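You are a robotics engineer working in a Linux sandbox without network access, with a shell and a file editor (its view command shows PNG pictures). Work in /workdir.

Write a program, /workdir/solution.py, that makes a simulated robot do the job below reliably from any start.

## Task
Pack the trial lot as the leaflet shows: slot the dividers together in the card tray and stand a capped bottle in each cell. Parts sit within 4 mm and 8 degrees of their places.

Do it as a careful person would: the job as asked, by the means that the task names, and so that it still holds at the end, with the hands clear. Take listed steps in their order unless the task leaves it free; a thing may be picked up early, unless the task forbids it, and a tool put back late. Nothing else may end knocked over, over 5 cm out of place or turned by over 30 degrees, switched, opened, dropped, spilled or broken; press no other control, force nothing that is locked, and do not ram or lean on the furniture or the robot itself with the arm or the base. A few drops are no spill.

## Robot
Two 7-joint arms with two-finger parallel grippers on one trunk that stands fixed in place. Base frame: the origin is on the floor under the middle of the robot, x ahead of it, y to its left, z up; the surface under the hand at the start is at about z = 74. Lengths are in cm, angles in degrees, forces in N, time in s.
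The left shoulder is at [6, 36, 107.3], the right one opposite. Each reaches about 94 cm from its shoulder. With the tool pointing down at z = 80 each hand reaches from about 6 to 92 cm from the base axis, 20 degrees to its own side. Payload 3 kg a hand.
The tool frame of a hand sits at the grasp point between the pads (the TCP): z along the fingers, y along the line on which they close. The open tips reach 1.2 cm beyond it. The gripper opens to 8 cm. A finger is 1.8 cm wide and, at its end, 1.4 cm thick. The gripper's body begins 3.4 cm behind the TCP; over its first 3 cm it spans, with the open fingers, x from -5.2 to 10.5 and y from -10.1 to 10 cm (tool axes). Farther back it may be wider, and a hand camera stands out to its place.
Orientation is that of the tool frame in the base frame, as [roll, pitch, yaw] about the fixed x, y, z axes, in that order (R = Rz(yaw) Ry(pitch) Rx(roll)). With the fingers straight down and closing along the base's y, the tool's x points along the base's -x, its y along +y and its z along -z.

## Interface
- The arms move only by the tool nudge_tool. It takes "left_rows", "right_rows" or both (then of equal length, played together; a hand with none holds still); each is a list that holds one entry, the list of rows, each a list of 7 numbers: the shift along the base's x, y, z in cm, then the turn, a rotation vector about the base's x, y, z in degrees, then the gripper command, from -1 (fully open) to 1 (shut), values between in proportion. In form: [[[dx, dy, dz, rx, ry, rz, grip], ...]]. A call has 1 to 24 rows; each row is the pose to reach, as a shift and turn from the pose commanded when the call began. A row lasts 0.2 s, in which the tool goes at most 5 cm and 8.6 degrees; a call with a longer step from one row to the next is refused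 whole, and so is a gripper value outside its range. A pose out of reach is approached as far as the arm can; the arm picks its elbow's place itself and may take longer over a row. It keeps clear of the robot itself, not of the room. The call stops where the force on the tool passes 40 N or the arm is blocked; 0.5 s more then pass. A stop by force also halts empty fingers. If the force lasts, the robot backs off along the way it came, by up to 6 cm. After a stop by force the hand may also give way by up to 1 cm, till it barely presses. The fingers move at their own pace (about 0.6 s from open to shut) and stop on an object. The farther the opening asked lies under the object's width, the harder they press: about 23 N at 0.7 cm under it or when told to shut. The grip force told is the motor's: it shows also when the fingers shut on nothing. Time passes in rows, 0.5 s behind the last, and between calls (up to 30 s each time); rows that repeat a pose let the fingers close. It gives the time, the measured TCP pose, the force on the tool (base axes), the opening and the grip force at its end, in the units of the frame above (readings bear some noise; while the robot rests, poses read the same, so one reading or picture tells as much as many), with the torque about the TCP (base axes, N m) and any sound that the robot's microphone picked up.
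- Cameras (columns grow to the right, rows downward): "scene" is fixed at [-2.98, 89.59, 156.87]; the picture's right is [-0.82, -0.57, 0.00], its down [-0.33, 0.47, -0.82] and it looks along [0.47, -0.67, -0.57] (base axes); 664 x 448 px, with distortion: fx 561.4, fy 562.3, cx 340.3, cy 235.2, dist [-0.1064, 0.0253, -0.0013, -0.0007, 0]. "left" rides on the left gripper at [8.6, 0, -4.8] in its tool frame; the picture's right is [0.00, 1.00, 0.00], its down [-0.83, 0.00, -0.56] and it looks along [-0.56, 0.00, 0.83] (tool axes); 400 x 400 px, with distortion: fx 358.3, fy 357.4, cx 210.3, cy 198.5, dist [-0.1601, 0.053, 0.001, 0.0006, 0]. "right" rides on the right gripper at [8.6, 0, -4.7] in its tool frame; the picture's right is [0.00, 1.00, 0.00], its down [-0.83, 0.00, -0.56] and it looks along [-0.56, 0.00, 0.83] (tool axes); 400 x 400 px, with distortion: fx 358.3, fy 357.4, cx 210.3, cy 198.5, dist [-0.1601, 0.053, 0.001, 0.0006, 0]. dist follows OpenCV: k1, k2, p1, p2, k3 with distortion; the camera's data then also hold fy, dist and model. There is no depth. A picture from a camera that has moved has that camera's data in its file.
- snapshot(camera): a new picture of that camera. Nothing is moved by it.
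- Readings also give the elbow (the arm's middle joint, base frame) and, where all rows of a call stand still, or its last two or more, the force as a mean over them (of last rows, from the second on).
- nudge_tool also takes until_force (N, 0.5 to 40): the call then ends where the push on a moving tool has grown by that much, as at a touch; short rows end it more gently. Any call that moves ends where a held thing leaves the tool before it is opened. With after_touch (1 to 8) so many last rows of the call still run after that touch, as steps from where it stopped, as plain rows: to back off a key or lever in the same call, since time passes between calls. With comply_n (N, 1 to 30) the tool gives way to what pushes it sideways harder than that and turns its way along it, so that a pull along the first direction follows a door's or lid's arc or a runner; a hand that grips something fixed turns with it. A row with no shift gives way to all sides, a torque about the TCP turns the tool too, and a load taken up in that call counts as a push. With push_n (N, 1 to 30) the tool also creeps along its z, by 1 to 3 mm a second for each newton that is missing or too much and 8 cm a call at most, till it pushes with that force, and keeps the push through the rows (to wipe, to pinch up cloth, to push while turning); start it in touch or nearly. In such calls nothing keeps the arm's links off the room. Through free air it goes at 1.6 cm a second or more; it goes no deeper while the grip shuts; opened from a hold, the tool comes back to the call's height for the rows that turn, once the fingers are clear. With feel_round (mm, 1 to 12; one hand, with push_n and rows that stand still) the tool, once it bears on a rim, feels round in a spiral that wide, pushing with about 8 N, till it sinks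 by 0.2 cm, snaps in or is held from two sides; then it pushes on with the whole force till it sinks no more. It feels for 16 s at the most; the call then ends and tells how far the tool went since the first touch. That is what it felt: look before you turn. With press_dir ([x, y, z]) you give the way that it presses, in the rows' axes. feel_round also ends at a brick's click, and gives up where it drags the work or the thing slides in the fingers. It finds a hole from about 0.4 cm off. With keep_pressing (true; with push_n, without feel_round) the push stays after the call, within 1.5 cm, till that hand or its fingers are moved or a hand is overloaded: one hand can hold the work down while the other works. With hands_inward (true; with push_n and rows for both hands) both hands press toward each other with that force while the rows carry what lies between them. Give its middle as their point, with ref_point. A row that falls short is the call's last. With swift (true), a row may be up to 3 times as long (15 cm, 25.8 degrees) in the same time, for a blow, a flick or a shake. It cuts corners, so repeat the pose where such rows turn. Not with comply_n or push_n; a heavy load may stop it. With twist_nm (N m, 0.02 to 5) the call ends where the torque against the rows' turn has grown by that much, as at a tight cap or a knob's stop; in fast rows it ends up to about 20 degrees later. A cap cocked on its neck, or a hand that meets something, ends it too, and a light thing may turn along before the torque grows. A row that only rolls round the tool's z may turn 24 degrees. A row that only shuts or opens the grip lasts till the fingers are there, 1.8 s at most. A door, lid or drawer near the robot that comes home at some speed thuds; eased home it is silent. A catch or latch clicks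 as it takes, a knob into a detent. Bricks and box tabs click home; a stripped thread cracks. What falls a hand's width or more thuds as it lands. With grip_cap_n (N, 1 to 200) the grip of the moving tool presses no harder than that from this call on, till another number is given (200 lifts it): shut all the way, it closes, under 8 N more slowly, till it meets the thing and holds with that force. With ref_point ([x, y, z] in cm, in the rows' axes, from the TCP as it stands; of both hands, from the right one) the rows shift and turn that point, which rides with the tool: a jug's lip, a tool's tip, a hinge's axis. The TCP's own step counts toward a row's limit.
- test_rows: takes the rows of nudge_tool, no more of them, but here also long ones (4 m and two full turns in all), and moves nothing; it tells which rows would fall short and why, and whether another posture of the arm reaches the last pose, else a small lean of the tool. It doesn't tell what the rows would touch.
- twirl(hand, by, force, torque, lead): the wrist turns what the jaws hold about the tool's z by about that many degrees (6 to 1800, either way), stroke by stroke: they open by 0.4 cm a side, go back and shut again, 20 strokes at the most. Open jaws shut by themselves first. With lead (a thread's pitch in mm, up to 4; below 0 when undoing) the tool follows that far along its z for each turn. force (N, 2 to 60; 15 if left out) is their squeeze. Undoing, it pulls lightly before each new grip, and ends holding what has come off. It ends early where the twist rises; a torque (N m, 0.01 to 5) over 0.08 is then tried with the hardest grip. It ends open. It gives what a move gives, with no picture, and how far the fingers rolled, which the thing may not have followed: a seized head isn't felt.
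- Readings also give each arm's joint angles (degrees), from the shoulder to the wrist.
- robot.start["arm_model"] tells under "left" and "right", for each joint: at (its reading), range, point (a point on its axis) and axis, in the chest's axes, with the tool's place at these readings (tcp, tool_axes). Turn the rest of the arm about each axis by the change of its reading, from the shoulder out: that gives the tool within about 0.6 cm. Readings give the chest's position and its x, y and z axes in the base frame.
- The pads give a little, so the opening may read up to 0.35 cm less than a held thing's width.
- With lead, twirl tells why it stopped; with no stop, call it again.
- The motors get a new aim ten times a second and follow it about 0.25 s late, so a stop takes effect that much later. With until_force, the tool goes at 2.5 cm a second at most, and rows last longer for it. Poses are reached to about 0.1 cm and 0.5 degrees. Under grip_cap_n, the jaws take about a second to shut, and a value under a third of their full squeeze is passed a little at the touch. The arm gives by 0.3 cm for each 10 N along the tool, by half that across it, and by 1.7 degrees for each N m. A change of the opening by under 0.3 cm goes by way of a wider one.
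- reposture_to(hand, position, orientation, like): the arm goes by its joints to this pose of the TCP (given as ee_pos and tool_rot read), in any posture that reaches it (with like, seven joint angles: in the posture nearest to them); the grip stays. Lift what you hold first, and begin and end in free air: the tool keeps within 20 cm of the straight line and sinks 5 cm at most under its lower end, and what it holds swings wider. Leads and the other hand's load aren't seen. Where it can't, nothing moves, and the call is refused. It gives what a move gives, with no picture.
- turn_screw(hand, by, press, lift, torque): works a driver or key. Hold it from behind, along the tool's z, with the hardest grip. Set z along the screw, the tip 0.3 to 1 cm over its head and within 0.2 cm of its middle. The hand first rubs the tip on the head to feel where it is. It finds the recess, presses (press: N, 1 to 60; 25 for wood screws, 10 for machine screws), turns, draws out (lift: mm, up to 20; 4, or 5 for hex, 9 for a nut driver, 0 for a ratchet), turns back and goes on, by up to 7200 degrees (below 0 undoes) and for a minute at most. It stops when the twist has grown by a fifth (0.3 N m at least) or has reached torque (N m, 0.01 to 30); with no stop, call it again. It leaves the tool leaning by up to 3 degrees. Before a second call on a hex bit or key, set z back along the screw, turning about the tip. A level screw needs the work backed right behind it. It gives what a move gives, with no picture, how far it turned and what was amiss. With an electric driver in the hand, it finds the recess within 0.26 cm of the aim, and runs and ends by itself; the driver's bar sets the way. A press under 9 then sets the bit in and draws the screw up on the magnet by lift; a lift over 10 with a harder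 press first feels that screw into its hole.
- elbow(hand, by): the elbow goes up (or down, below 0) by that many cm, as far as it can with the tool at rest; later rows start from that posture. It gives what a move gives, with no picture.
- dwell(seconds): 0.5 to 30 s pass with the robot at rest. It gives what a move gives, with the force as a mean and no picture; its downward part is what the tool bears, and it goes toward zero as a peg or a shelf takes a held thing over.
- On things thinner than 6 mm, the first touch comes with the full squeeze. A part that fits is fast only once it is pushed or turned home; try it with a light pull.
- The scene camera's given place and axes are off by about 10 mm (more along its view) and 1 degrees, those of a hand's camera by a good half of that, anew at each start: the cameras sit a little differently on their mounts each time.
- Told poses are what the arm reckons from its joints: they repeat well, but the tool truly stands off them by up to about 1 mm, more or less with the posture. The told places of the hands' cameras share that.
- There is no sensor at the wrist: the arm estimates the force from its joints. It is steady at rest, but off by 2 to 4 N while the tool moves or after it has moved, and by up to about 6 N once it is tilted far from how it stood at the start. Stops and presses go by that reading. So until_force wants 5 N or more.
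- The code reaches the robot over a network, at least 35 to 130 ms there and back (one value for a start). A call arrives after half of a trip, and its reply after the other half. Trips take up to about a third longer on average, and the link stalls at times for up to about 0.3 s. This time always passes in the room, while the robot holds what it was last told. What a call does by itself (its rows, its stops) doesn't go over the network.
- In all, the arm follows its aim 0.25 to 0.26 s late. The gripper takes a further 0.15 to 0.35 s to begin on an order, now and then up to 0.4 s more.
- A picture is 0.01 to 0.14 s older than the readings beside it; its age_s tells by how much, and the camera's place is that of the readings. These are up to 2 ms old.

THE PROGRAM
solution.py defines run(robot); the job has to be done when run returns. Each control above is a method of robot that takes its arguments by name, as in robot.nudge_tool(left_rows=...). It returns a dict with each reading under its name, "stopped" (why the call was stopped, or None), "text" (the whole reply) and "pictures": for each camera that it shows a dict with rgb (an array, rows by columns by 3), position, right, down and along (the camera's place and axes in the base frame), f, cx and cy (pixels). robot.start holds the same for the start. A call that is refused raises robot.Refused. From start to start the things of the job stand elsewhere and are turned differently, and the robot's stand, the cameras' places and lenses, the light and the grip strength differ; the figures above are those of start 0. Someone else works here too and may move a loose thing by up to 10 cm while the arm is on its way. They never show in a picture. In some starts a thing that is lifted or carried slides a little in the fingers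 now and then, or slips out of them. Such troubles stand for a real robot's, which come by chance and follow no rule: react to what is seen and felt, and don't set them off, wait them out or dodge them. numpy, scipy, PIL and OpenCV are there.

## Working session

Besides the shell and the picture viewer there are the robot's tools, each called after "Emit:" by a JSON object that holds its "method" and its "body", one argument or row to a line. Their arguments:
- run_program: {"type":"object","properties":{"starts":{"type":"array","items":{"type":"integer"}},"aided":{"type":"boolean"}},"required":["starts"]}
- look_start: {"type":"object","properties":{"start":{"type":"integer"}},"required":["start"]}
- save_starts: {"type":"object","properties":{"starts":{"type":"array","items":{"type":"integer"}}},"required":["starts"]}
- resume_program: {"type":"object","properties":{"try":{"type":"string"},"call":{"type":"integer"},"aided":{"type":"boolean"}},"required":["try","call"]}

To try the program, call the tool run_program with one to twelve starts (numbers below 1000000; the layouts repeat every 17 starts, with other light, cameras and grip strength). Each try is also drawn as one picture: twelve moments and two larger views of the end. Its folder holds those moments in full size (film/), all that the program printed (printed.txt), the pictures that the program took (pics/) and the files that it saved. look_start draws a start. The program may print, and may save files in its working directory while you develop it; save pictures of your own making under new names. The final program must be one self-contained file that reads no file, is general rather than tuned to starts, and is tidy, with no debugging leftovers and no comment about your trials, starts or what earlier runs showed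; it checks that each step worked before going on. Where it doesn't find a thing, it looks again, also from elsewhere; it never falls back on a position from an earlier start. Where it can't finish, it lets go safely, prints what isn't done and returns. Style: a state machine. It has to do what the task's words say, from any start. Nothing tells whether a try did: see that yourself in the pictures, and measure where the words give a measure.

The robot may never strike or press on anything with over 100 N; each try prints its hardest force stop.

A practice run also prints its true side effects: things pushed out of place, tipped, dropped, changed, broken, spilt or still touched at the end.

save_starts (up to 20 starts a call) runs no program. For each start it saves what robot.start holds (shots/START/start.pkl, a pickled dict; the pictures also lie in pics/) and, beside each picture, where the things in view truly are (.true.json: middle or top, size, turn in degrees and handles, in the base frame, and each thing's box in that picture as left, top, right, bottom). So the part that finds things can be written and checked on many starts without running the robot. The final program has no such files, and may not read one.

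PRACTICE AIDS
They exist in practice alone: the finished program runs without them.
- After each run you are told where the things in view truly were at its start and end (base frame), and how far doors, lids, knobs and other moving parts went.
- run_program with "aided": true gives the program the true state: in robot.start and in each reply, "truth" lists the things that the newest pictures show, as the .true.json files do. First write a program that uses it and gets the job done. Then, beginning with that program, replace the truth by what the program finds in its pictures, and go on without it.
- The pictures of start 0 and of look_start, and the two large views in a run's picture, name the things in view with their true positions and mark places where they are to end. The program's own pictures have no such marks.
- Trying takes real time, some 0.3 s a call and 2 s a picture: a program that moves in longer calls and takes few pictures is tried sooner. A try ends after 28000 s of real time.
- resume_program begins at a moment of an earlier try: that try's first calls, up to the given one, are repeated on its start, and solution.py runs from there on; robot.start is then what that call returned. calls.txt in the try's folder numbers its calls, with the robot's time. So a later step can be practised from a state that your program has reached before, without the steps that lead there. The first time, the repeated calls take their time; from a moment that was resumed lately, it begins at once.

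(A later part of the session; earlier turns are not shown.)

Emit:
{"method": "run_program", "body": {
  "starts": [1,3,4,7,8,9,12,14],
  "aided": true
}}

```text
start 1: the program ran to its end; ended at 591 s after 451 calls; force stops 0; side effects: none; picture: runs/017_start1/film.png
truly, at the start (base frame, cm): card tray middle [62.9, 11.4, 77.4], turned -90.0 degrees; short divider middle [50.8, 37.6, 77.7], turned -80.0 degrees; short divider middle [54.4, 38.3, 77.7], turned -80.0 degrees; short divider middle [57.9, 38.9, 77.7], turned -80.0 degrees; long divider middle [61.5, 39.5, 77.7], turned -80.0 degrees; long divider middle [65.0, 40.1, 77.7], turned -80.0 degrees; capped bottle middle [48.5, 18.2, 78.5], turned -148.0 degrees; capped bottle middle [61.7, -12.3, 78.4], turned -23.0 degrees; capped bottle middle [51.3, -35.1, 78.4], turned 139.0 degrees; capped bottle middle [47.5, -3.9, 78.4], turned 158.0 degrees; capped bottle middle [85.7, -23.8, 78.4], turned -116.0 degrees; capped bottle middle [65.2, -25.8, 78.4], turned -66.0 degrees; capped bottle middle [68.4, -37.4, 78.4], turned -100.0 degrees; capped bottle middle [53.2, -15.5, 78.4], turned -84.0 degrees; capped bottle middle [73.1, -23.3, 78.4], turned 35.0 degrees; capped bottle middle [80.5, 4.7, 78.4], turned -84.0 degrees
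truly, at the end (base frame, cm): card tray middle [63.3, 11.4, 77.4], turned -90.0 degrees; short divider middle [63.3, 6.2, 77.5], turned 0.0 degrees; short divider middle [63.3, 11.4, 77.5], turned -180.0 degrees; short divider middle [63.3, 16.7, 77.5], turned 1.0 degrees; long divider middle [60.7, 11.4, 77.5], turned -90.0 degrees; long divider middle [66.0, 11.4, 77.5], turned -90.0 degrees; capped bottle middle [48.5, 18.2, 78.5], turned -148.0 degrees; capped bottle middle [61.7, -12.3, 78.4], turned -23.0 degrees; capped bottle middle [51.3, -35.1, 78.4], turned 139.0 degrees; capped bottle middle [47.5, -3.9, 78.4], turned 158.0 degrees; capped bottle middle [85.7, -23.8, 78.4], turned -116.0 degrees; capped bottle middle [65.2, -25.8, 78.4], turned -66.0 degrees; capped bottle middle [68.4, -37.4, 78.4], turned -100.0 degrees; capped bottle middle [53.2, -15.5, 78.4], turned -84.0 degrees; capped bottle middle [73.1, -23.3, 78.4], turned 35.0 degrees; capped bottle middle [80.5, 4.7, 78.4], turned -84.0 degrees
Not done, as no part for the next seat was found within reach. Still to be packed: short, bottle, bottle, bottle, bottle, bottle, bottle, bottle, bottle, bottle, bottle, bottle, bottle.

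start 3: the program ran to its end; ended at 1063 s after 796 calls; force stops 0; side effects: none; picture: runs/017_start3/film.png
truly, at the start (base frame, cm): card tray middle [78.4, 2.6, 77.4], turned -178.0 degrees; short divider middle [69.6, 23.5, 77.7], turned -88.0 degrees; short divider middle [73.2, 23.6, 77.7], turned -88.0 degrees; short divider middle [76.8, 23.7, 77.7], turned -88.0 degrees; long divider middle [80.4, 23.9, 77.7], turned -88.0 degrees; long divider middle [84.0, 24.0, 77.7], turned -88.0 degrees; capped bottle middle [56.9, 7.5, 78.6], turned 17.0 degrees; capped bottle middle [52.8, -55.9, 78.4], turned 167.0 degrees; capped bottle middle [60.9, -21.7, 78.6], turned -155.0 degrees; capped bottle middle [69.2, -39.1, 78.4], turned -139.0 degrees; capped bottle middle [90.3, -47.6, 78.4], turned -75.0 degrees; capped bottle middle [55.9, -29.4, 78.4], turned 152.0 degrees; capped bottle middle [74.0, -12.5, 78.6], turned 179.0 degrees; capped bottle middle [59.4, -9.6, 78.6], turned -162.0 degrees; capped bottle middle [73.9, -23.2, 78.5], turned 10.0 degrees; capped bottle middle [80.7, -31.9, 78.4], turned -83.0 degrees
truly, at the end (base frame, cm): card tray middle [74.8, 3.9, 77.4], turned -179.0 degrees; short divider middle [70.7, 23.5, 77.7], turned -88.0 degrees; short divider middle [74.9, 3.8, 77.5], turned -88.0 degrees; short divider middle [80.1, 3.9, 77.5], turned -88.0 degrees; long divider middle [74.9, 1.2, 77.5], turned 1.0 degrees; long divider middle [74.7, 6.5, 77.5], turned 1.0 degrees; capped bottle middle [79.9, -11.3, 78.6], turned 15.0 degrees; capped bottle middle [52.8, -55.9, 78.4], turned 167.0 degrees; capped bottle middle [60.9, -21.7, 78.6], turned -155.0 degrees; capped bottle middle [69.2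, -39.1, 78.4], turned -139.0 degrees; capped bottle middle [90.3, -47.6, 78.4], turned -75.0 degrees; capped bottle middle [55.9, -29.4, 78.4], turned 152.0 degrees; capped bottle middle [69.9, -16.1, 78.6], turned -161.0 degrees; capped bottle middle [59.4, -9.6, 78.6], turned -162.0 degrees; capped bottle middle [73.9, -23.2, 78.5], turned 10.0 degrees; capped bottle middle [80.7, -31.9, 78.4], turned -83.0 degrees
Not done, as no part for the next seat was found within reach. Still to be packed: short, bottle, bottle, bottle, bottle, bottle, bottle, bottle, bottle, bottle, bottle, bottle, bottle.

start 4: the program ran to its end; ended at 2145 s after 1375 calls; force stops 0; side effects: none; picture: runs/017_start4/film.png
truly, at the start (base frame, cm): card tray middle [51.7, 0.5, 77.4], turned -120.0 degrees; short divider middle [34.2, 28.3, 77.7], turned -83.0 degrees; short divider middle [37.8, 28.8, 77.7], turned -83.0 degrees; short divider middle [41.3, 29.2, 77.7], turned -83.0 degrees; long divider middle [44.9, 29.7, 77.7], turned -83.0 degrees; long divider middle [48.5, 30.1, 77.7], turned -83.0 degrees; capped bottle middle [43.9, -25.2, 78.4], turned -134.0 degrees; capped bottle middle [33.8, -35.2, 78.4], turned -71.0 degrees; capped bottle middle [32.0, -12.5, 78.4], turned 161.0 degrees; capped bottle middle [62.4, -32.1, 78.4], turned 61.0 degrees; capped bottle middle [34.2, -25.9, 78.4], turned -169.0 degrees; capped bottle middle [53.8, -18.4, 78.6], turned 9.0 degrees; capped bottle middle [63.9, -47.3, 78.4], turned 134.0 degrees; capped bottle middle [54.9, -40.0, 78.4], turned -111.0 degrees; capped bottle middle [35.2, -44.0, 78.4], turned -55.0 degrees; capped bottle middle [81.3, -32.8, 78.4], turned -161.0 degrees
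truly, at the end (base frame, cm): card tray middle [51.6, 0.5, 77.4], turned -119.0 degrees; short divider middle [54.2, 5.0, 77.5], turned -29.0 degrees; short divider middle [37.4, 28.8, 77.7], turned -83.0 degrees; short divider middle [51.7, 0.4, 77.5], turned -29.0 degrees; long divider middle [49.3, 1.7, 77.5], turned -119.0 degrees; long divider middle [53.9, -0.8, 77.5], turned -119.0 degrees; capped bottle middle [40.8, -55.2, 78.4], turned -88.0 degrees; capped bottle middle [43.9, -25.2, 78.4], turned -134.0 degrees; capped bottle middle [33.8, -35.2, 78.4], turned -71.0 degrees; capped bottle middle [32.0, -12.5, 78.4], turned 161.0 degrees; capped bottle middle [62.4, -32.1, 78.4], turned 61.0 degrees; capped bottle middle [34.2, -25.9, 78.4], turned -169.0 degrees; capped bottle middle [53.8, -18.4, 78.6], turned 9.0 degrees; capped bottle middle [63.9, -47.3, 78.4], turned 134.0 degrees; capped bottle middle [54.9, -40.0, 78.4], turned -111.0 degrees; capped bottle middle [35.2, -44.0, 78.4], turned -55.0 degrees
Not done, as no part for the next seat was found within reach. Still to be packed: short, short, bottle, bottle, bottle, bottle, bottle, bottle, bottle, bottle, bottle, bottle, bottle, bottle.

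start 7: the program ran to its end; ended at 567 s after 457 calls; force stops 0; side effects: none; picture: runs/017_start7/film.png
truly, at the start (base frame, cm): card tray middle [57.0, 3.4, 77.4], turned 91.0 degrees; short divider middle [44.2, 25.1, 77.7], turned -65.0 degrees; short divider middle [47.5, 26.6, 77.7], turned -65.0 degrees; short divider middle [50.7, 28.1, 77.7], turned -65.0 degrees; long divider middle [54.0, 29.6, 77.7], turned -65.0 degrees; long divider middle [57.3, 31.1, 77.7], turned -65.0 degrees; capped bottle middle [38.0, 6.9, 78.4], turned -28.0 degrees; capped bottle middle [50.0, -31.2, 78.4], turned -99.0 degrees; capped bottle middle [41.2, -23.0, 78.4], turned -96.0 degrees; capped bottle middle [41.6, -6.8, 78.6], turned 180.0 degrees; capped bottle middle [56.0, -19.4, 78.4], turned 176.0 degrees; capped bottle middle [61.4, -39.1, 78.4], turned 114.0 degrees; capped bottle middle [48.0, -21.1, 78.4], turned -97.0 degrees; capped bottle middle [40.0, -35.8, 78.4], turned 39.0 degrees; capped bottle middle [70.2, -20.4, 78.4], turned -94.0 degrees; capped bottle middle [46.0, -47.1, 78.4], turned -55.0 degrees
truly, at the end (base frame, cm): card tray middle [57.2, 3.4, 77.4], turned 91.0 degrees; short divider middle [57.4, -1.9, 81.4], turned 1.0 degrees; short divider middle [57.1, 3.3, 77.5], turned 1.0 degrees; short divider middle [57.1, 8.5, 77.5], turned 1.0 degrees; long divider middle [54.6, 3.3, 77.5], turned -89.0 degrees; long divider middle [59.8, 3.4, 77.5], turned -89.0 degrees; capped bottle middle [38.0, 6.9, 78.4], turned -28.0 degrees; capped bottle middle [50.0, -31.2, 78.4], turned -99.0 degrees; capped bottle middle [41.2, -23.0, 78.4], turned -96.0 degrees; capped bottle middle [41.6, -6.8,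 78.6], turned 180.0 degrees; capped bottle middle [56.0, -19.4, 78.4], turned 176.0 degrees; capped bottle middle [61.4, -39.1, 78.4], turned 114.0 degrees; capped bottle middle [48.0, -21.1, 78.4], turned -97.0 degrees; capped bottle middle [40.0, -35.8, 78.4], turned 39.0 degrees; capped bottle middle [70.2, -20.4, 78.4], turned -94.0 degrees; capped bottle middle [46.0, -47.1, 78.4], turned -55.0 degrees
Not done, as no part for the next seat was found within reach. Still to be packed: short, bottle, bottle, bottle, bottle, bottle, bottle, bottle, bottle, bottle, bottle, bottle, bottle.

start 8: the program ran to its end; ended at 444 s after 362 calls; force stops 0; side effects: none; picture: runs/017_start8/film.png
truly, at the start (base frame, cm): card tray middle [60.8, 9.5, 77.4], turned -113.0 degrees; short divider middle [51.5, 33.8, 77.7], turned -57.0 degrees; short divider middle [54.5, 35.8, 77.7], turned -57.0 degrees; long divider middle [57.5, 37.7, 77.7], turned -57.0 degrees; long divider middle [60.5, 39.7, 77.7], turned -57.0 degrees; capped bottle middle [40.2, 11.8, 78.4], turned -82.0 degrees; capped bottle middle [45.3, -30.4, 78.4], turned 151.0 degrees; capped bottle middle [61.9, -28.1, 78.4], turned -88.0 degrees; capped bottle middle [48.9, -16.4, 78.4], turned 33.0 degrees; capped bottle middle [59.7, -20.2, 78.4], turned 155.0 degrees; capped bottle middle [51.9, -40.9, 78.4], turned 61.0 degrees; capped bottle middle [56.7, -10.1, 78.6], turned 176.0 degrees; capped bottle middle [42.4, -44.8, 78.4], turned 6.0 degrees; capped bottle middle [70.7, -39.4, 78.4], turned -23.0 degrees; capped bottle middle [76.9, -13.3, 78.4], turned 31.0 degrees; capped bottle middle [69.3, -28.2, 78.4], turned 0.0 degrees
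truly, at the end (base frame, cm): card tray middle [60.8, 9.4, 77.4], turned -113.0 degrees; short divider middle [48.4, 31.8, 77.7], turned -57.0 degrees; short divider middle [51.4, 33.8, 77.7], turned -57.0 degrees; short divider middle [54.4, 35.7, 77.7], turned -57.0 degrees; long divider middle [58.4, 10.4, 80.5], turned -113.0 degrees; long divider middle [63.2, 8.3, 77.5], turned -113.0 degrees; capped bottle middle [40.2, 11.8, 78.4], turned -82.0 degrees; capped bottle middle [45.3, -30.4, 78.4], turned 151.0 degrees; capped bottle middle [61.9, -28.1, 78.4], turned -88.0 degrees; capped bottle middle [48.9, -16.4, 78.4], turned 33.0 degrees; capped bottle middle [59.7, -20.2, 78.4], turned 155.0 degrees; capped bottle middle [51.9, -40.9, 78.4], turned 61.0 degrees; capped bottle middle [56.7, -10.1, 78.6], turned 176.0 degrees; capped bottle middle [42.4, -44.8, 78.4], turned 6.0 degrees; capped bottle middle [70.7, -39.4, 78.4], turned -23.0 degrees; capped bottle middle [76.9, -13.3, 78.4], turned 31.0 degrees
Not done, as no part for the next seat was found within reach. Still to be packed: long, short, short, short, bottle, bottle, bottle, bottle, bottle, bottle, bottle, bottle, bottle, bottle, bottle, bottle.

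start 9: the program ran to its end; ended at 592 s after 468 calls; force stops 0; side effects: none; picture: runs/017_start9/film.png
truly, at the start (base frame, cm): card tray middle [57.1, 11.6, 77.4], turned 89.0 degrees; short divider middle [58.4, 43.9, 77.7], turned -94.0 degrees; short divider middle [62.0, 43.6, 77.7], turned -94.0 degrees; short divider middle [65.6, 43.4, 77.7], turned -94.0 degrees; long divider middle [69.2, 43.2, 77.7], turned -94.0 degrees; long divider middle [72.8, 42.9, 77.7], turned -94.0 degrees; capped bottle middle [42.1, -9.1, 78.4], turned 128.0 degrees; capped bottle middle [43.4, 10.2, 78.5], turned 12.0 degrees; capped bottle middle [50.8, -34.8, 78.4], turned -1.0 degrees; capped bottle middle [81.1, -26.6, 78.4], turned 155.0 degrees; capped bottle middle [71.5, -21.1, 78.4], turned 26.0 degrees; capped bottle middle [42.3, -17.2, 78.4], turned -165.0 degrees; capped bottle middle [75.6, 19.0, 78.4], turned -162.0 degrees; capped bottle middle [51.0, -16.8, 78.4], turned 35.0 degrees; capped bottle middle [67.3, -33.7, 78.4], turned 85.0 degrees; capped bottle middle [78.6, -7.9, 78.4], turned -46.0 degrees
truly, at the end (base frame, cm): card tray middle [57.3, 11.2, 77.4], turned 89.0 degrees; short divider middle [57.3, 16.4, 77.5], turned 0.0 degrees; short divider middle [57.3, 11.2, 77.5], turned 0.0 degrees; short divider middle [57.1, 6.0, 81.4], turned 0.0 degrees; long divider middle [54.7, 11.2, 77.5], turned -90.0 degrees; long divider middle [59.9, 11.2, 77.5], turned -90.0 degrees; capped bottle middle [42.1, -9.1, 78.4], turned 128.0 degrees; capped bottle middle [72.3, 1.2, 78.6], turned 12.0 degrees; capped bottle middle [50.8, -34.8, 78.4], turned -1.0 degrees; capped bottle middle [71.5, -21.1,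 78.4], turned 26.0 degrees; capped bottle middle [42.3, -17.2, 78.4], turned -165.0 degrees; capped bottle middle [75.6, 19.0, 78.4], turned -162.0 degrees; capped bottle middle [51.0, -16.8, 78.4], turned 35.0 degrees; capped bottle middle [67.3, -33.7, 78.4], turned 85.0 degrees; capped bottle middle [78.6, -7.9, 78.4], turned -46.0 degrees; capped bottle middle [42.4, -30.9, 78.4], turned -178.0 degrees
Not done, as no part for the next seat was found within reach. Still to be packed: short, bottle, bottle, bottle, bottle, bottle, bottle, bottle, bottle, bottle, bottle, bottle, bottle.

start 12: the program ran to its end; ended at 519 s after 411 calls; force stops 0; side effects: none; picture: runs/017_start12/film.png
truly, at the start (base frame, cm): card tray middle [60.2, 6.9, 77.4], turned -177.0 degrees; short divider middle [57.5, 32.8, 77.7], turned -74.0 degrees; short divider middle [61.0, 33.8, 77.7], turned -74.0 degrees; short divider middle [64.5, 34.8, 77.7], turned -74.0 degrees; long divider middle [67.9, 35.7, 77.7], turned -74.0 degrees; long divider middle [71.4, 36.7, 77.7], turned -74.0 degrees; capped bottle middle [49.1, -15.7, 78.4], turned 103.0 degrees; capped bottle middle [53.5, -41.4, 78.4], turned -160.0 degrees; capped bottle middle [42.7, -45.7, 78.4], turned 47.0 degrees; capped bottle middle [58.2, -15.9, 78.4], turned -14.0 degrees; capped bottle middle [67.6, -23.7, 78.4], turned -5.0 degrees; capped bottle middle [51.4, -27.6, 78.4], turned 20.0 degrees; capped bottle middle [86.1, -18.5, 78.4], turned -116.0 degrees; capped bottle middle [61.9, -38.3, 78.4], turned 15.0 degrees; capped bottle middle [40.1, -23.0, 78.4], turned -34.0 degrees; capped bottle middle [76.3, -27.5, 78.4], turned -32.0 degrees
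truly, at the end (base frame, cm): card tray middle [60.2, 6.9, 77.4], turned -177.0 degrees; short divider middle [57.6, 32.8, 77.7], turned -74.0 degrees; short divider middle [61.0, 33.8, 77.7], turned -74.0 degrees; short divider middle [64.5, 34.8, 77.7], turned -74.0 degrees; long divider middle [60.0, 9.6, 77.5], turned 3.0 degrees; long divider middle [62.7, 11.9, 80.7], turned -22.0 degrees; capped bottle middle [49.1, -15.7, 78.4], turned 103.0 degrees; capped bottle middle [53.5, -41.4, 78.4], turned -160.0 degrees; capped bottle middle [42.7, -45.7, 78.4], turned 47.0 degrees; capped bottle middle [58.2, -15.9, 78.4], turned -14.0 degrees; capped bottle middle [67.6, -23.7, 78.4], turned -5.0 degrees; capped bottle middle [51.4, -27.6, 78.4], turned 20.0 degrees; capped bottle middle [86.1, -18.5, 78.4], turned -116.0 degrees; capped bottle middle [61.9, -38.3, 78.4], turned 15.0 degrees; capped bottle middle [40.1, -23.0, 78.4], turned -34.0 degrees; capped bottle middle [76.3, -27.5, 78.4], turned -32.0 degrees
Not done, as no part for the next seat was found within reach. Still to be packed: long, short, short, short, bottle, bottle, bottle, bottle, bottle, bottle, bottle, bottle, bottle, bottle, bottle, bottle.

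start 14: the program ran to its end; ended at 972 s after 652 calls; force stops 0; side effects: none; picture: runs/017_start14/film.png
truly, at the start (base frame, cm): card tray middle [58.9, -2.7, 77.4], turned -97.0 degrees; short divider middle [45.4, 25.2, 77.7], turned -54.0 degrees; short divider middle [48.4, 27.3, 77.7], turned -54.0 degrees; short divider middle [51.3, 29.4, 77.7], turned -54.0 degrees; long divider middle [54.2, 31.4, 77.7], turned -54.0 degrees; long divider middle [57.1, 33.5, 77.7], turned -54.0 degrees; capped bottle middle [40.2, -11.0, 78.4], turned -148.0 degrees; capped bottle middle [62.2, -26.8, 78.4], turned 64.0 degrees; capped bottle middle [45.0, -36.1, 78.4], turned 127.0 degrees; capped bottle middle [73.2, -54.3, 78.4], turned 73.0 degrees; capped bottle middle [45.8, -53.7, 78.4], turned 122.0 degrees; capped bottle middle [56.6, -37.4, 78.4], turned -179.0 degrees; capped bottle middle [75.9, -0.7, 78.4], turned 67.0 degrees; capped bottle middle [43.3, -19.6, 78.4], turned -29.0 degrees; capped bottle middle [53.8, -28.7, 78.4], turned 75.0 degrees; capped bottle middle [76.2, -8.7, 78.4], turned -169.0 degrees
truly, at the end (base frame, cm): card tray middle [59.0, -2.8, 77.4], turned -97.0 degrees; short divider middle [45.4, 25.2, 77.7], turned -55.0 degrees; short divider middle [59.0, -2.8, 77.5], turned -8.0 degrees; short divider middle [59.6, 2.4, 77.5], turned -7.0 degrees; long divider middle [56.4, -2.4, 77.5], turned -97.0 degrees; long divider middle [61.6, -3.1, 77.5], turned -97.0 degrees; capped bottle middle [40.2, -11.0, 78.4], turned -148.0 degrees; capped bottle middle [62.2, -26.8, 78.4], turned 64.0 degrees; capped bottle middle [45.0, -36.1, 78.4], turned 127.0 degrees; capped bottle middle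 [73.2, -54.3, 78.4], turned 73.0 degrees; capped bottle middle [45.8, -53.7, 78.4], turned 122.0 degrees; capped bottle middle [56.6, -37.4, 78.4], turned -179.0 degrees; capped bottle middle [75.9, -0.7, 78.4], turned 67.0 degrees; capped bottle middle [43.3, -19.6, 78.4], turned -29.0 degrees; capped bottle middle [53.8, -28.7, 78.4], turned 75.0 degrees; capped bottle middle [76.2, -8.7, 78.4], turned -169.0 degrees
Not done, as no part for the next seat was found within reach. Still to be packed: short, short, bottle, bottle, bottle, bottle, bottle, bottle, bottle, bottle, bottle, bottle, bottle, bottle.
```

```bash
cd /workdir && for s in 1 3 4 14; do echo "== $s"; grep 'INJECT\|SETBACK\|PLAN\| stand \|stocked\|search_again\|lowered [1-9]\|sight\|Trace\|shift' runs/017_start$s/log.txt | cut -c1-150 | head -42; done
```

```text
== 1
 127.0 stand 1.0 0.97 [57.89 38.91 80.61] -80.0
 127.0   stocked ['short', 'short', 'short', 'long', 'long']
 127.0 PLAN 0 left long seat [ 0.   0.  -0.9] [65.0, 40.2, 79.7, -80.0, -0.0, 0.0] [65.6, 11.4, 79.4, -89.9, -0.0, 0.0]
 137.4   sight [0.97, 0.97] False [0.04 0.03 0.  ] 0.0 <err [0.02 0.08 0.01] -0.1>
 139.4   sight [0.97, 0.97] False [ 0.05 -0.03  0.  ] 0.0 <err [0.07 0.06 0.01] -0.0>
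 163.1 INJECT stand [-0.2 -7.9  0. ] 2
 163.1 PLAN 1 left long seat [ 0.   0.  -0.9] [53.6, 38.5, 79.7, -78.1, 8.0, 0.0] [60.3, 11.5, 79.4, -89.9, 8.0, 0.0]
 167.9   sight [0.15, 0.66] False [0.76 0.17 0.  ] 0.0 <err [-7.08 -0.85  0.01] -0.0>
 167.9 SETBACK find_moved a part is not where it was seen
 174.4 stand 1.0 0.91 [57.92 38.92 80.61] -80.1
 174.4   stocked ['short', 'short', 'short', 'long']
 174.4 PLAN 1 left long seat [ 0.   0.  -0.9] [61.5, 39.5, 79.7, -80.1, 8.0, 0.0] [60.3, 11.5, 79.4, -89.9, 8.0, 0.0]
 178.4   sight [0.96, 0.96] False [ 0.01 -0.02  0.  ] 0.0 <err [0.07 0.02 0.01] -0.1>
 180.2   sight [0.93, 0.93] False [0.01 0.02 0.  ] 0.0 <err [0.08 0.04 0.01] -0.1>
 204.1 PLAN 2 left short seat [ 0.   0.  -0.9] [57.9, 38.9, 79.7, -80.1, -0.0, 0.0] [63.0, 16.7, 79.4, 0.1, -0.0, 0.0]
 208.9   sight [0.96, 0.96] False [ 0.03 -0.01  0.  ] 0.0 <err [0.05 0.01 0.01] -0.2>
 210.9   sight [0.97, 0.97] False [0.03 0.03 0.  ] 0.0 <err [0.08 0.04 0.01] -0.2>
 235.2 PLAN 3 left short seat [ 0.   0.  -0.9] [54.4, 38.3, 79.7, 99.9, -0.0, 0.0] [63.0, 11.5, 79.4, -0.1, -0.0, 0.0]
 241.5   sight [0.98, 0.98] False [ 0.01 -0.04  0.  ] 0.0 <err [-0.02 -0.04  0.01] -0.2>
 243.2   sight [0.86, 0.86] False [-0.04 -0.02  0.  ] 0.0 <err [-0.05 -0.05  0.01] -0.1>
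 247.6 INJECT lift drop 7.7
 251.2 SETBACK find_lost parts keep slipping from the fingers
 273.6 stand 1.0 0.97 [57.92 38.93 80.62] -80.2
 273.6   stocked ['short', 'short']
 273.6 PLAN 3 left short seat [ 0.   0.  -0.9] [54.4, 38.3, 79.7, 99.8, -0.0, 0.0] [63.0, 11.5, 79.4, -0.1, -0.0, 0.0]
 279.6   sight [0.96, 0.96] False [0.04 0.01 0.  ] 0.0 <err [ 0.02 -0.27  0.02] -0.2>
 281.5   sight [0.82, 0.82] False [-0.02 -0.    0.  ] 0.0 <err [-0.   -0.28  0.02] -0.1>
 306.5 PLAN 4 left short seat [ 0.   0.  -0.9] [50.8, 37.7, 79.7, -80.2, -0.0, 0.0] [63.3, 6.2, 79.4, 0.1, -0.0, 0.0]
 312.0   sight [0.99, 0.99] False [0.03 0.02 0.  ] 0.0 <err [0.06 0.02 0.02] -0.2>
 313.9   sight [0.93, 0.93] False [0.01 0.03 0.  ] 0.0 <err [0.07 0.05 0.02] -0.2>
 325.3 INJECT lower drop 2.8
 332.4 SETBACK find_lost parts keep slipping from the fingers
 354.7 stand 1.0 0.09 [58.03 39.23 80.61] -80.1
 354.7   stocked []
 360.9 STATE search_again
 411.2 stand 1.0 0.12 [58.21 38.42 80.56] -79.9
 411.2   stocked []
 417.4 STATE search_again
 466.3 stand 1.0 0.1 [58.12 38.46 80.6 ] -80.0
 466.3   stocked []
 472.6 STATE search_again
 522.3 stand 1.0 0.13 [58.16 38.37 80.57] -80.0
== 3
 128.4 stand 1.0 0.95 [76.82 23.69 80.63] -87.9
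 128.4   stocked ['short', 'short', 'short', 'long', 'long']
 191.3 shift [-3.6  1.3 -0. ] left [75.6 10.4 79.6  1.7 -0.   0. ]
 226.2 STATE search_again
 277.4 stand 1.0 0.98 [76.83 23.72 80.66] -87.9
 277.4   stocked ['short', 'short', 'short', 'long', 'long']
 283.0 PLAN 0 left long seat [ 0.   0.  -0.9] [80.4, 23.9, 79.8, -87.9, -0.0, 0.0] [74.7, 6.5, 79.4, 1.7, -0.0, 0.0]
 288.0   sight [0.98, 0.98] False [0.02 0.02 0.  ] 0.0 <err [ 0.05 -0.03  0.06] 0.1>
 289.9   sight [0.94, 0.94] False [ 0. -0.  0.] 0.0 <err [ 0.05 -0.03  0.06] 0.1>
 294.4 INJECT lift drop 7.2
 297.9 SETBACK find_lost parts keep slipping from the fingers
 318.6 stand 1.0 0.98 [76.84 23.73 80.67] -87.9
 318.6   stocked ['short', 'short', 'short', 'long']
 324.1 PLAN 0 left long seat [ 0.   0.  -0.9] [84.0, 24.0, 79.8, -87.9, -0.0, 0.0] [74.7, 6.5, 79.4, 1.6, -0.0, 0.0]
 330.3   sight [0.98, 0.98] False [0.   0.03 0.  ] 0.0 <err [0.04 0.03 0.07] 0.1>
 332.3   sight [0.93, 0.93] False [0.01 0.01 0.  ] 0.0 <err [0.05 0.04 0.07] 0.1>
 361.9 PLAN 1 right bottle aside-stand [0.  0.  3.7] [74.0, -12.6, 82.2, 46.6, -0.3, -0.3] [69.8, -16.1, 82.1, 67.5, -0.0, 0.0]
 368.1   sight [0.8, 0.8] False [-0.05  0.19  0.13] 0.5 <err [-0.    0.08  0.03] tilt 0>
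 369.9   sight [0.67, 0.67] False [-0.03  0.01 -0.03] 0.4 <err [-0.03  0.09  0.  ] tilt 0>
 390.3 STATE search_again
 441.9 stand 1.0 0.98 [76.89 23.71 80.66] -87.8
 441.9   stocked ['short', 'short', 'short', 'long']
 447.4 PLAN 1 left long seat [ 0.   0.  -0.9] [80.5, 23.4, 79.8, -87.8, -0.0, 0.0] [74.9, 1.3, 79.4, 1.6, -0.0, 0.0]
 452.8   sight [0.77, 0.79] False [0.39 0.1  0.  ] 0.0 <err [ 0.19 -0.01  0.06] 0.2>
 454.7   sight [0.81, 0.81] False [-0.03  0.05  0.  ] 0.0 <err [0.16 0.04 0.06] 0.2>
 479.5 PLAN 2 left short seat [ 0.   0.  -0.4] [76.9, 23.7, 80.3, -87.8, -12.0, 0.0] [80.0, 4.0, 79.9, -88.5, -12.0, 0.0]
 485.1   sight [0.96, 0.96] False [0.39 0.02 0.  ] 0.0 <err [-0.02  0.03  0.06] -0.1>
 487.1   sight [0.95, 0.95] False [-0.02 -0.01  0.  ] 0.0 <err [-0.04  0.02  0.06] -0.1>
 497.2 INJECT lower drop 2.7
 504.1 SETBACK find_lost parts keep slipping from the fingers
 530.9 stand 1.0 0.53 [77.69 23.73 80.57] -88.1
 530.9   stocked ['short']
 536.8 PLAN 2 left short seat [ 0.   0.  -0.9] [74.1, 23.6, 79.7, -88.1, -12.0, 0.0] [80.0, 4.0, 79.4, -88.5, -12.0, 0.0]
 542.9   sight [0.96, 0.96] False [ 0.   -0.01  0.  ] 0.0 <err [ 0.19  0.   -0.03] -0.1>
 544.8   sight [0.85, 0.85] False [-0.02 -0.    0.  ] 0.0 <err [ 0.18  0.   -0.03] -0.2>
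 560.3   lowered 5.99 [ 0.06 -0.04  5.84  0.34 -0.    0.2 ]
 562.5 SETBACK put_back a part does not go into its place
 583.8 stand 1.0 0.99 [77.67 23.77 80.57] -87.8
 583.8   stocked ['short']
 589.6 PLAN 2 left short seat [ 0.   0.  -0.9] [74.1, 23.6, 79.7, -87.8, -12.0, 0.0] [80.0, 4.0, 79.4, -88.5, -12.0, 0.0]
 595.1   sight [0.99, 0.99] False [-0.01  0.03  0.  ] 0.0 <err [-0.04  0.06 -0.03] 0.2>
 597.0   sight [0.91, 0.91] False [ 0.01 -0.01  0.  ] 0.0 <err [-0.03  0.05 -0.03] 0.2>
== 4
 124.5 stand 1.0 0.97 [41.34 29.28 80.64] -83.0
 124.5   stocked ['short', 'short', 'short', 'long', 'long']
 124.5 PLAN 0 left long seat [ 0.   0.  -0.9] [48.5, 30.2, 79.7, -83.0, -0.0, 0.0] [54.0, -0.7, 79.4, -119.9, -0.0, 0.0]
 134.9   sight [0.98, 0.98] False [-0.01  0.01  0.  ] 0.0 <err [-0.03  0.07  0.04] 0.1>
 136.8   sight [0.96, 0.96] False [-0.01 -0.02  0.  ] 0.0 <err [-0.04  0.05  0.04] 0.0>
 141.2 INJECT lift drop 8.7
 144.8 SETBACK find_lost parts keep slipping from the fingers
 166.6 stand 1.0 0.95 [41.33 29.3  80.62] -83.0
 166.6   stocked ['short', 'short', 'short', 'long', 'long']
 172.9 PLAN 0 left long seat [ 0.   0.  -0.9] [48.5, 30.2, 79.7, -83.0, -0.0, 0.0] [54.0, -0.7, 79.4, -119.9, -0.0, 0.0]
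 179.0   sight [0.96, 0.96] False [-0.    0.03  0.  ] 0.0 <err [-0.03  0.11  0.02] 0.1>
 180.9   sight [0.96, 0.96] False [ 0.   -0.05  0.  ] 0.0 <err [-0.02  0.06  0.02] 0.0>
 204.3 PLAN 1 left long seat [ 0.   0.  -0.9] [44.9, 29.7, 79.7, -83.0, -0.0, 0.0] [49.4, 1.9, 79.4, -119.9, -0.0, 0.0]
 208.9   sight [0.95, 0.95] False [-0.    0.01  0.  ] 0.0 <err [-0.    0.04  0.02] 0.1>
 210.9   sight [0.91, 0.91] False [-0.   -0.03  0.  ] 0.0 <err [-0.    0.01  0.02] 0.1>
 233.8 INJECT stand [ 0.4 -6.9  0. ] -3
 239.0 PLAN 2 right short seat [ 0.   0.  -0.9] [34.5, 28.1, 79.7, 94.5, -0.0, 0.0] [54.4, 5.1, 79.4, 150.1, -0.0, 0.0]
 247.9   sight [0.9, 0.9] False [-0.36 -0.03  0.  ] 0.0 <err [-0.07 -0.25  0.02] -0.2>
 249.8   sight [0.38, 0.38] False [0.01 0.   0.  ] 0.0 <err [-0.07 -0.25  0.02] -0.0>
 273.4 PLAN 3 right short seat [ 0.   0.  -0.9] [30.9, 27.8, 79.7, 94.5, -0.0, 0.0] [51.5, 0.6, 79.4, 151.0, -0.0, 0.0]
 278.4   sight [0.0, 0.0] False [0. 0. 0.] 0.0 <err [-6.8  -1.    0.02] -2.5>
 278.4 SETBACK find_moved a part is not where it was seen
 292.5 stand 1.0 0.93 [44.89 29.74 80.59] -83.2
 292.5   stocked ['short', 'short']
 292.5 PLAN 3 left short seat [ 0.   0.  -0.9] [41.3, 29.3, 79.7, -83.2, -0.0, 0.0] [51.5, 0.6, 79.4, -29.0, -0.0, 0.0]
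 297.2   sight [1.0, 1.0] False [-0.05 -0.    0.  ] 0.0 <err [-0.03  0.11 -0.01] -0.1>
 299.1   sight [0.94, 0.94] False [ 0.02 -0.01  0.  ] 0.0 <err [-0.01  0.1  -0.01] -0.1>
 310.4 INJECT lower drop 2.7
 317.3 SETBACK find_lost parts keep slipping from the fingers
 339.5 stand 1.0 0.71 [44.86 29.71 80.6 ] -83.1
 339.5   stocked ['short']
 345.4 PLAN 3 left short seat [ 0.   0.  -0.9] [37.7, 28.9, 79.7, -83.1, -0.0, 0.0] [51.5, 0.6, 79.4, -29.0, -0.0, 0.0]
 352.1   sight [0.97, 0.97] False [-0.03  0.02  0.  ] 0.0 <err [-0.03  0.07  0.  ] -0.2>
 354.0   sight [0.76, 0.76] False [ 0.   -0.02  0.  ] 0.0 <err [-0.02  0.05  0.  ] -0.2>
 370.5   lowered 6.03 [-0.    0.02  5.88  0.34 -0.2  -0.1 ]
 372.7 SETBACK put_back a part does not go into its place
 391.9 stand 1.0 0.7 [44.84 29.66 80.62] -83.2
 391.9   stocked ['short']
 404.7 PLAN 3 right short seat [ 0.   0.  -0.9] [37.7, 28.8, 79.7, 96.8, -0.0, 0.0] [51.5, 0.6, 79.4, 151.0, -0.0, 0.0]
 412.7   sight [0.79, 0.79] False [-0.11 -0.01  0.  ] 0.0 <err [-0.12 -0.    0.02] -0.3>
 414.7   sight [0.46, 0.46] False [0.02 0.   0.  ] 0.0 <err [-0.1   0.    0.02] -0.4>
 431.1   lowered 6.07 [-0.    0.    5.92  0.21  0.2  -0.1 ]
== 14
 123.0 stand 1.0 0.99 [51.27 29.27 80.61] -54.5
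 123.0   stocked ['short', 'short', 'short', 'long', 'long']
 123.0 PLAN 0 left long seat [ 0.   0.  -0.9] [57.1, 33.4, 79.7, -54.5, -0.0, 0.0] [61.4, -3.1, 79.4, -97.1, -0.0, 0.0]
 133.8   sight [0.99, 0.99] False [-0.01  0.01  0.  ] 0.0 <err [ 0.02 -0.04  0.01] -0.4>
 135.4   sight [0.94, 0.94] False [0.   0.01 0.  ] 0.0 <err [ 0.02 -0.03  0.01] -0.4>
 139.9 INJECT lift drop 4.9
 143.3 SETBACK find_lost parts keep slipping from the fingers
 164.4 stand 1.0 0.99 [51.21 29.27 80.63] -54.7
 164.4   stocked ['short', 'short', 'short', 'long', 'long']
 164.4 PLAN 0 left long seat [ 0.   0.  -0.9] [57.1, 33.4, 79.7, -54.7, -0.0, 0.0] [61.4, -3.1, 79.4, -97.1, -0.0, 0.0]
 168.7   sight [0.98, 0.98] False [0.02 0.01 0.  ] 0.0 <err [ 0.   -0.05  0.03] -0.4>
 170.4   sight [0.93, 0.93] False [0.01 0.02 0.  ] 0.0 <err [ 0.02 -0.03  0.03] -0.4>
 194.3 PLAN 1 left long seat [ 0.   0.  -0.9] [54.1, 31.3, 79.7, -54.7, -0.0, 0.0] [56.2, -2.4, 79.4, -97.2, -0.0, 0.0]
 199.2   sight [0.99, 0.99] False [-0.05 -0.02  0.  ] 0.0 <err [-0.01 -0.07  0.03] 0.5>
 201.1   sight [0.9, 0.9] False [0.02 0.01 0.  ] 0.0 <err [ 0.01 -0.07  0.03] 0.5>
 224.7 PLAN 2 left short seat [ 0.   0.  -0.9] [51.2, 29.3, 79.7, -54.7, -0.0, 0.0] [59.6, 2.4, 79.4, -7.2, -0.0, 0.0]
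 229.2   sight [0.98, 0.98] False [-0.05 -0.03  0.  ] 0.0 <err [-0.04 -0.06  0.03] 0.4>
 230.9   sight [0.84, 0.84] False [-0.01  0.01  0.  ] 0.0 <err [-0.05 -0.06  0.03] 0.4>
 254.2 PLAN 3 left short seat [ 0.   0.  -0.9] [48.3, 27.2, 79.7, -54.7, -0.0, 0.0] [58.9, -2.8, 79.4, -7.3, -0.0, 0.0]
 258.7   sight [0.99, 0.99] False [-0.07 -0.03  0.  ] 0.0 <err [ 0.   -0.05  0.03] 0.5>
 260.6   sight [0.85, 0.85] False [0.   0.02 0.  ] 0.0 <err [ 0.01 -0.03  0.03] 0.4>
 271.3 INJECT lower drop 7.2
 276.0 SETBACK find_lost parts keep slipping from the fingers
 297.9 stand 1.0 1.0 [51.13 29.21 80.57] -54.6
 297.9   stocked ['short']
 314.5 PLAN 3 left short seat [ 0.   0.  -0.9] [45.3, 25.0, 79.7, -54.6, -0.0, 0.0] [59.0, -2.8, 79.4, -7.4, -0.0, 0.0]
 319.5   sight [0.99, 0.99] False [0.01 0.04 0.  ] 0.0 <err [-0.03 -0.02 -0.03] 0.4>
 321.2   sight [0.69, 0.69] False [-0.   -0.02  0.  ] 0.0 <err [-0.03 -0.05 -0.03] 0.4>
 337.6   lowered 6.0 [-0.02 -0.08  5.85  0.01 -0.2   0.2 ]
 339.8 SETBACK put_back a part does not go into its place
 361.8 stand 1.0 0.99 [51.1  29.19 80.59] -54.5
 361.8   stocked ['short']
 379.3 PLAN 3 left short seat [ 0.   0.  -0.9] [45.2, 25.0, 79.7, -54.5, -0.0, 0.0] [59.0, -2.8, 79.4, -187.4, -0.0, 0.0]
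 383.8   sight [0.96, 0.96] False [ 0. -0.  0.] 0.0 <err [ 0.04 -0.09 -0.01] -0.4>
 385.7   sight [0.6, 0.6] False [ 0.01 -0.    0.  ] 0.0 <err [ 0.04 -0.09 -0.01] -0.5>
 403.4   lowered 6.0 [-0.01 -0.07  5.85  0.1   0.1  -0.2 ]
 405.6 SETBACK put_back a part does not go into its place
 420.0   lowered 1.89 [ 0.05 -0.03  1.74 -0.02  0.2   0.1 ]
 428.7 stand 1.0 0.98 [50.91 29.2  80.57] -54.7
 428.7   stocked ['short']
 440.7 PLAN 3 right short seat [ 0.   0.  -0.9] [45.0, 25.0, 79.7, 125.3, -0.0, 0.0] [59.0, -2.8, 79.4, 172.6, -0.0, 0.0]
 450.7   sight [0.95, 0.95] False [0.15 0.09 0.  ] 0.0 <err [ 0.08  0.02 -0.03] -0.6>
```

```bash
cd /workdir && for a in "1 332 418" "3 504 537" "4 317 346" "14 276 315" "7 0 2000" "8 0 2000" "9 0 2000" "12 0 2000"; do set -- $a; echo "== $1"; awk -v a=$2 -v b=$3 '$1>=a && $1<=b' runs/017_start$1/log.txt | grep 'INJECT\|fit_tray\|sitting \[0\.[4-9]\|sitting \[0\..., 0\.[4-9]\|sitting \[1\|stocked' | cut -c1-150 | awk '/INJECT lower/{n=0;p=1} {n++; if((p||'$2'>0) && n<9) print}'; done; echo; awk '$1>=191 && $1<=445' runs/017_start3/log.txt | grep 'watch\|slid\|stocked\|STATE s\|STATE check_t\|fallen' | cut -c1-170
```

```text
== 1
 354.7   stocked []
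 360.9 fit_tray 0.97 1438 [-0.18 -0.01] 0.03 <err [ 0.02  0.07 -0.  ] 0.2>
 360.9   sitting [0.96, 0.99, 0.98] 162 [ 0.13 -0.23  1.75] 0.0 -0.0 <true [0.   0.05 0.05] tilt 0>
 411.2   stocked []
 417.4 fit_tray 0.97 1436 [ 0. -0.] -0.01 <err [ 0.02  0.07 -0.  ] 0.1>
 417.4   sitting [0.96, 0.95, 0.98] 161 [ 0.11 -0.34  1.81] 0.1 -0.0 <true [0.   0.05 0.05] tilt 0>
== 3
 530.9   stocked ['short']
 536.8 fit_tray 0.94 1087 [-0.13  0.02] -0.01 <err [-0.03 -0.08 -0.  ] -0.5>
 536.8   sitting [0.94, 0.94, 0.94] 153 [-0.06  0.07  0.61] 0.4 -0.1 <true [-0.05 -0.08  0.05] tilt 0>
== 4
 339.5   stocked ['short']
 345.4 fit_tray 0.95 1244 [-0.1 -0.1] 0.12 <err [-0.05  0.12 -0.  ] -0.0>
 345.4   sitting [0.96, 0.97, 0.98] 160 [0.15 0.1  1.96] 0.3 -0.5 <true [-0.1  -0.1   0.05] tilt 0>
== 14
 297.9   stocked ['short']
 309.0 fit_tray 0.98 1289 [-0.27  0.02] -0.12 <err [ 0.08 -0.1  -0.  ] -0.4>
 309.0   sitting [0.99, 0.99, 0.99] 163 [-0.18  0.08  0.73] 0.6 -0.1 <true [ 0.1  -0.2   0.05] tilt 0>
== 7
 314.3 INJECT lower drop 7.0
 340.4   stocked []
 346.1 fit_tray 0.96 1417 [-0.16 -0.03] -0.04 <err [-0.03 -0.04 -0.  ] 0.2>
 346.1   sitting [0.96, 0.96, 0.96] 158 [0.16 0.43 1.7 ] 0.5 1.0 <true [ 0.11 -0.05  3.95] tilt 6>
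 394.3   stocked []
 400.0 fit_tray 0.94 1397 [0.01 0.01] -0.02 <err [-0.04 -0.03 -0.  ] 0.2>
 447.7   stocked []
 453.4 fit_tray 0.94 1392 [ 0.15 -0.01] -0.01 <err [-0.04 -0.03 -0.  ] 0.2>
== 8
 185.5 INJECT lower drop 6.2
 213.0   stocked ['short', 'short', 'short']
 218.9 fit_tray 0.97 893 [-0.   -0.02] -0.15 <err [-0.02 -0.11 -0.  ] 0.1>
 218.9   sitting [0.88, 0.88, 0.91] 210 [ 0.19 -0.08  2.94] 1.7 -0.1 <true [ 0.02 -0.03  3.05] tilt 4>
 269.6   stocked ['short', 'short', 'short']
 275.5 fit_tray 0.98 894 [-0.   -0.01] -0.01 <err [-0.01 -0.12 -0.  ] 0.1>
 275.5   sitting [0.83, 0.93, 0.95] 221 [ 0.18 -0.09  2.88] 1.4 0.0 <true [ 0.02 -0.03  3.05] tilt 4>
 323.8   stocked ['short', 'short', 'short']
== 9
 311.6 INJECT lower drop 8.0
 337.9   stocked []
 344.1 fit_tray 0.97 1429 [ 0.29 -0.13] -0.01 <err [ 0.01  0.04 -0.  ] 0.6>
 344.1   sitting [0.93, 0.94, 0.94] 155 [0.09 0.26 2.15] 0.1 -0.9 <true [-0.11  0.05  3.95] tilt 6>
 420.8   stocked []
 426.9 fit_tray 0.95 1408 [-0.15  0.  ] -0.02 <err [ 0.01  0.04 -0.  ] 0.6>
 473.9   stocked []
 479.9 fit_tray 0.96 1415 [ 0.17 -0.01] 0.01 <err [ 0.02  0.07 -0.  ] 0.6>
== 12
 147.8 INJECT lower drop 4.5
 175.6   stocked ['short', 'short', 'short', 'long']
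 181.7 fit_tray 0.99 675 [-0.16  0.05] -0.0 <err [-0.02 -0.02 -0.  ] 0.3>
 181.7   sitting [0.92, 0.94, 0.91] 218 [-0.17 -0.07  0.8 ] 0.9 -0.1 <true [-0.06  0.07  0.05] tilt 0>
 201.4 fit_tray 0.89 189 [ 0.01 -0.01] -0.01 <err [-0.   -0.02 -0.  ] 0.3>
 229.1   stocked ['short', 'short', 'short', 'long']
 235.2 fit_tray 0.98 677 [-0.15  0.  ] -0.01 <err [-0.01 -0.03 -0.  ] 0.3>
 235.2   sitting [0.94, 0.9, 0.9] 219 [-0.06 -0.    0.04] 0.4 -0.1 <true [-0.06 -0.03  0.05] tilt 0>

 211.1 STATE check_tray
 216.3   watch [] loose 11 packed 0
 226.2 STATE search_again
 265.9   watch [] loose 12 packed 0
 277.4   slid short 0.0 11 0.98 <err [ 0.04 -0.04  0.06] 0.1>
 277.4   slid short 0.0 9 0.98 <err [ 0.03 -0.01  0.06] 0.1>
 277.4   slid short 0.0 9 0.98 <err [0.03 0.02 0.06] 0.1>
 277.4   slid long 0.0 59 0.97 <err [ 0.03 -0.05  0.06] 0.1>
 277.4   slid long -0.0 11 0.87 <err [ 0.03 -0.01  0.06] 0.1>
 277.4   stocked ['short', 'short', 'short', 'long', 'long']
 277.4 STATE check_tray
 283.0   watch [] loose 12 packed 0
 313.4   watch [] loose 12 packed 0
 318.6   slid short 0.0 10 0.98 <err [ 0.04 -0.04  0.07] 0.1>
 318.6   slid short -0.0 10 0.98 <err [ 0.04 -0.01  0.07] 0.1>
 318.6   slid short -0.0 8 0.99 <err [0.04 0.03 0.07] 0.1>
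 318.6   slid long 0.45 52 0.99 <err [-0.15 -0.19  0.07] 0.1>
 318.6   slid long 0.0 59 0.89 <err [ 0.03 -0.    0.07] 0.1>
 318.6   stocked ['short', 'short', 'short', 'long']
 318.6 STATE check_tray
 324.1   watch [] loose 12 packed 0
 390.3 STATE search_again
 430.5   watch [] loose 12 packed 0
 441.9   slid short -0.0 10 0.98 <err [-0.01  0.04  0.06] 0.2>
 441.9   slid short 0.0 9 0.98 <err [-0.01 -0.03  0.06] 0.2>
 441.9   slid short 0.0 8 0.99 <err [-0.01  0.01  0.06] 0.2>
 441.9   slid long 0.45 52 0.98 <err [-0.2  -0.11  0.06] 0.2>
 441.9   slid long 2.98 2 0.12 <err [ 3.49 -2.5   0.06] 0.2>
 441.9   stocked ['short', 'short', 'short', 'long']
 441.9 STATE check_tray
```

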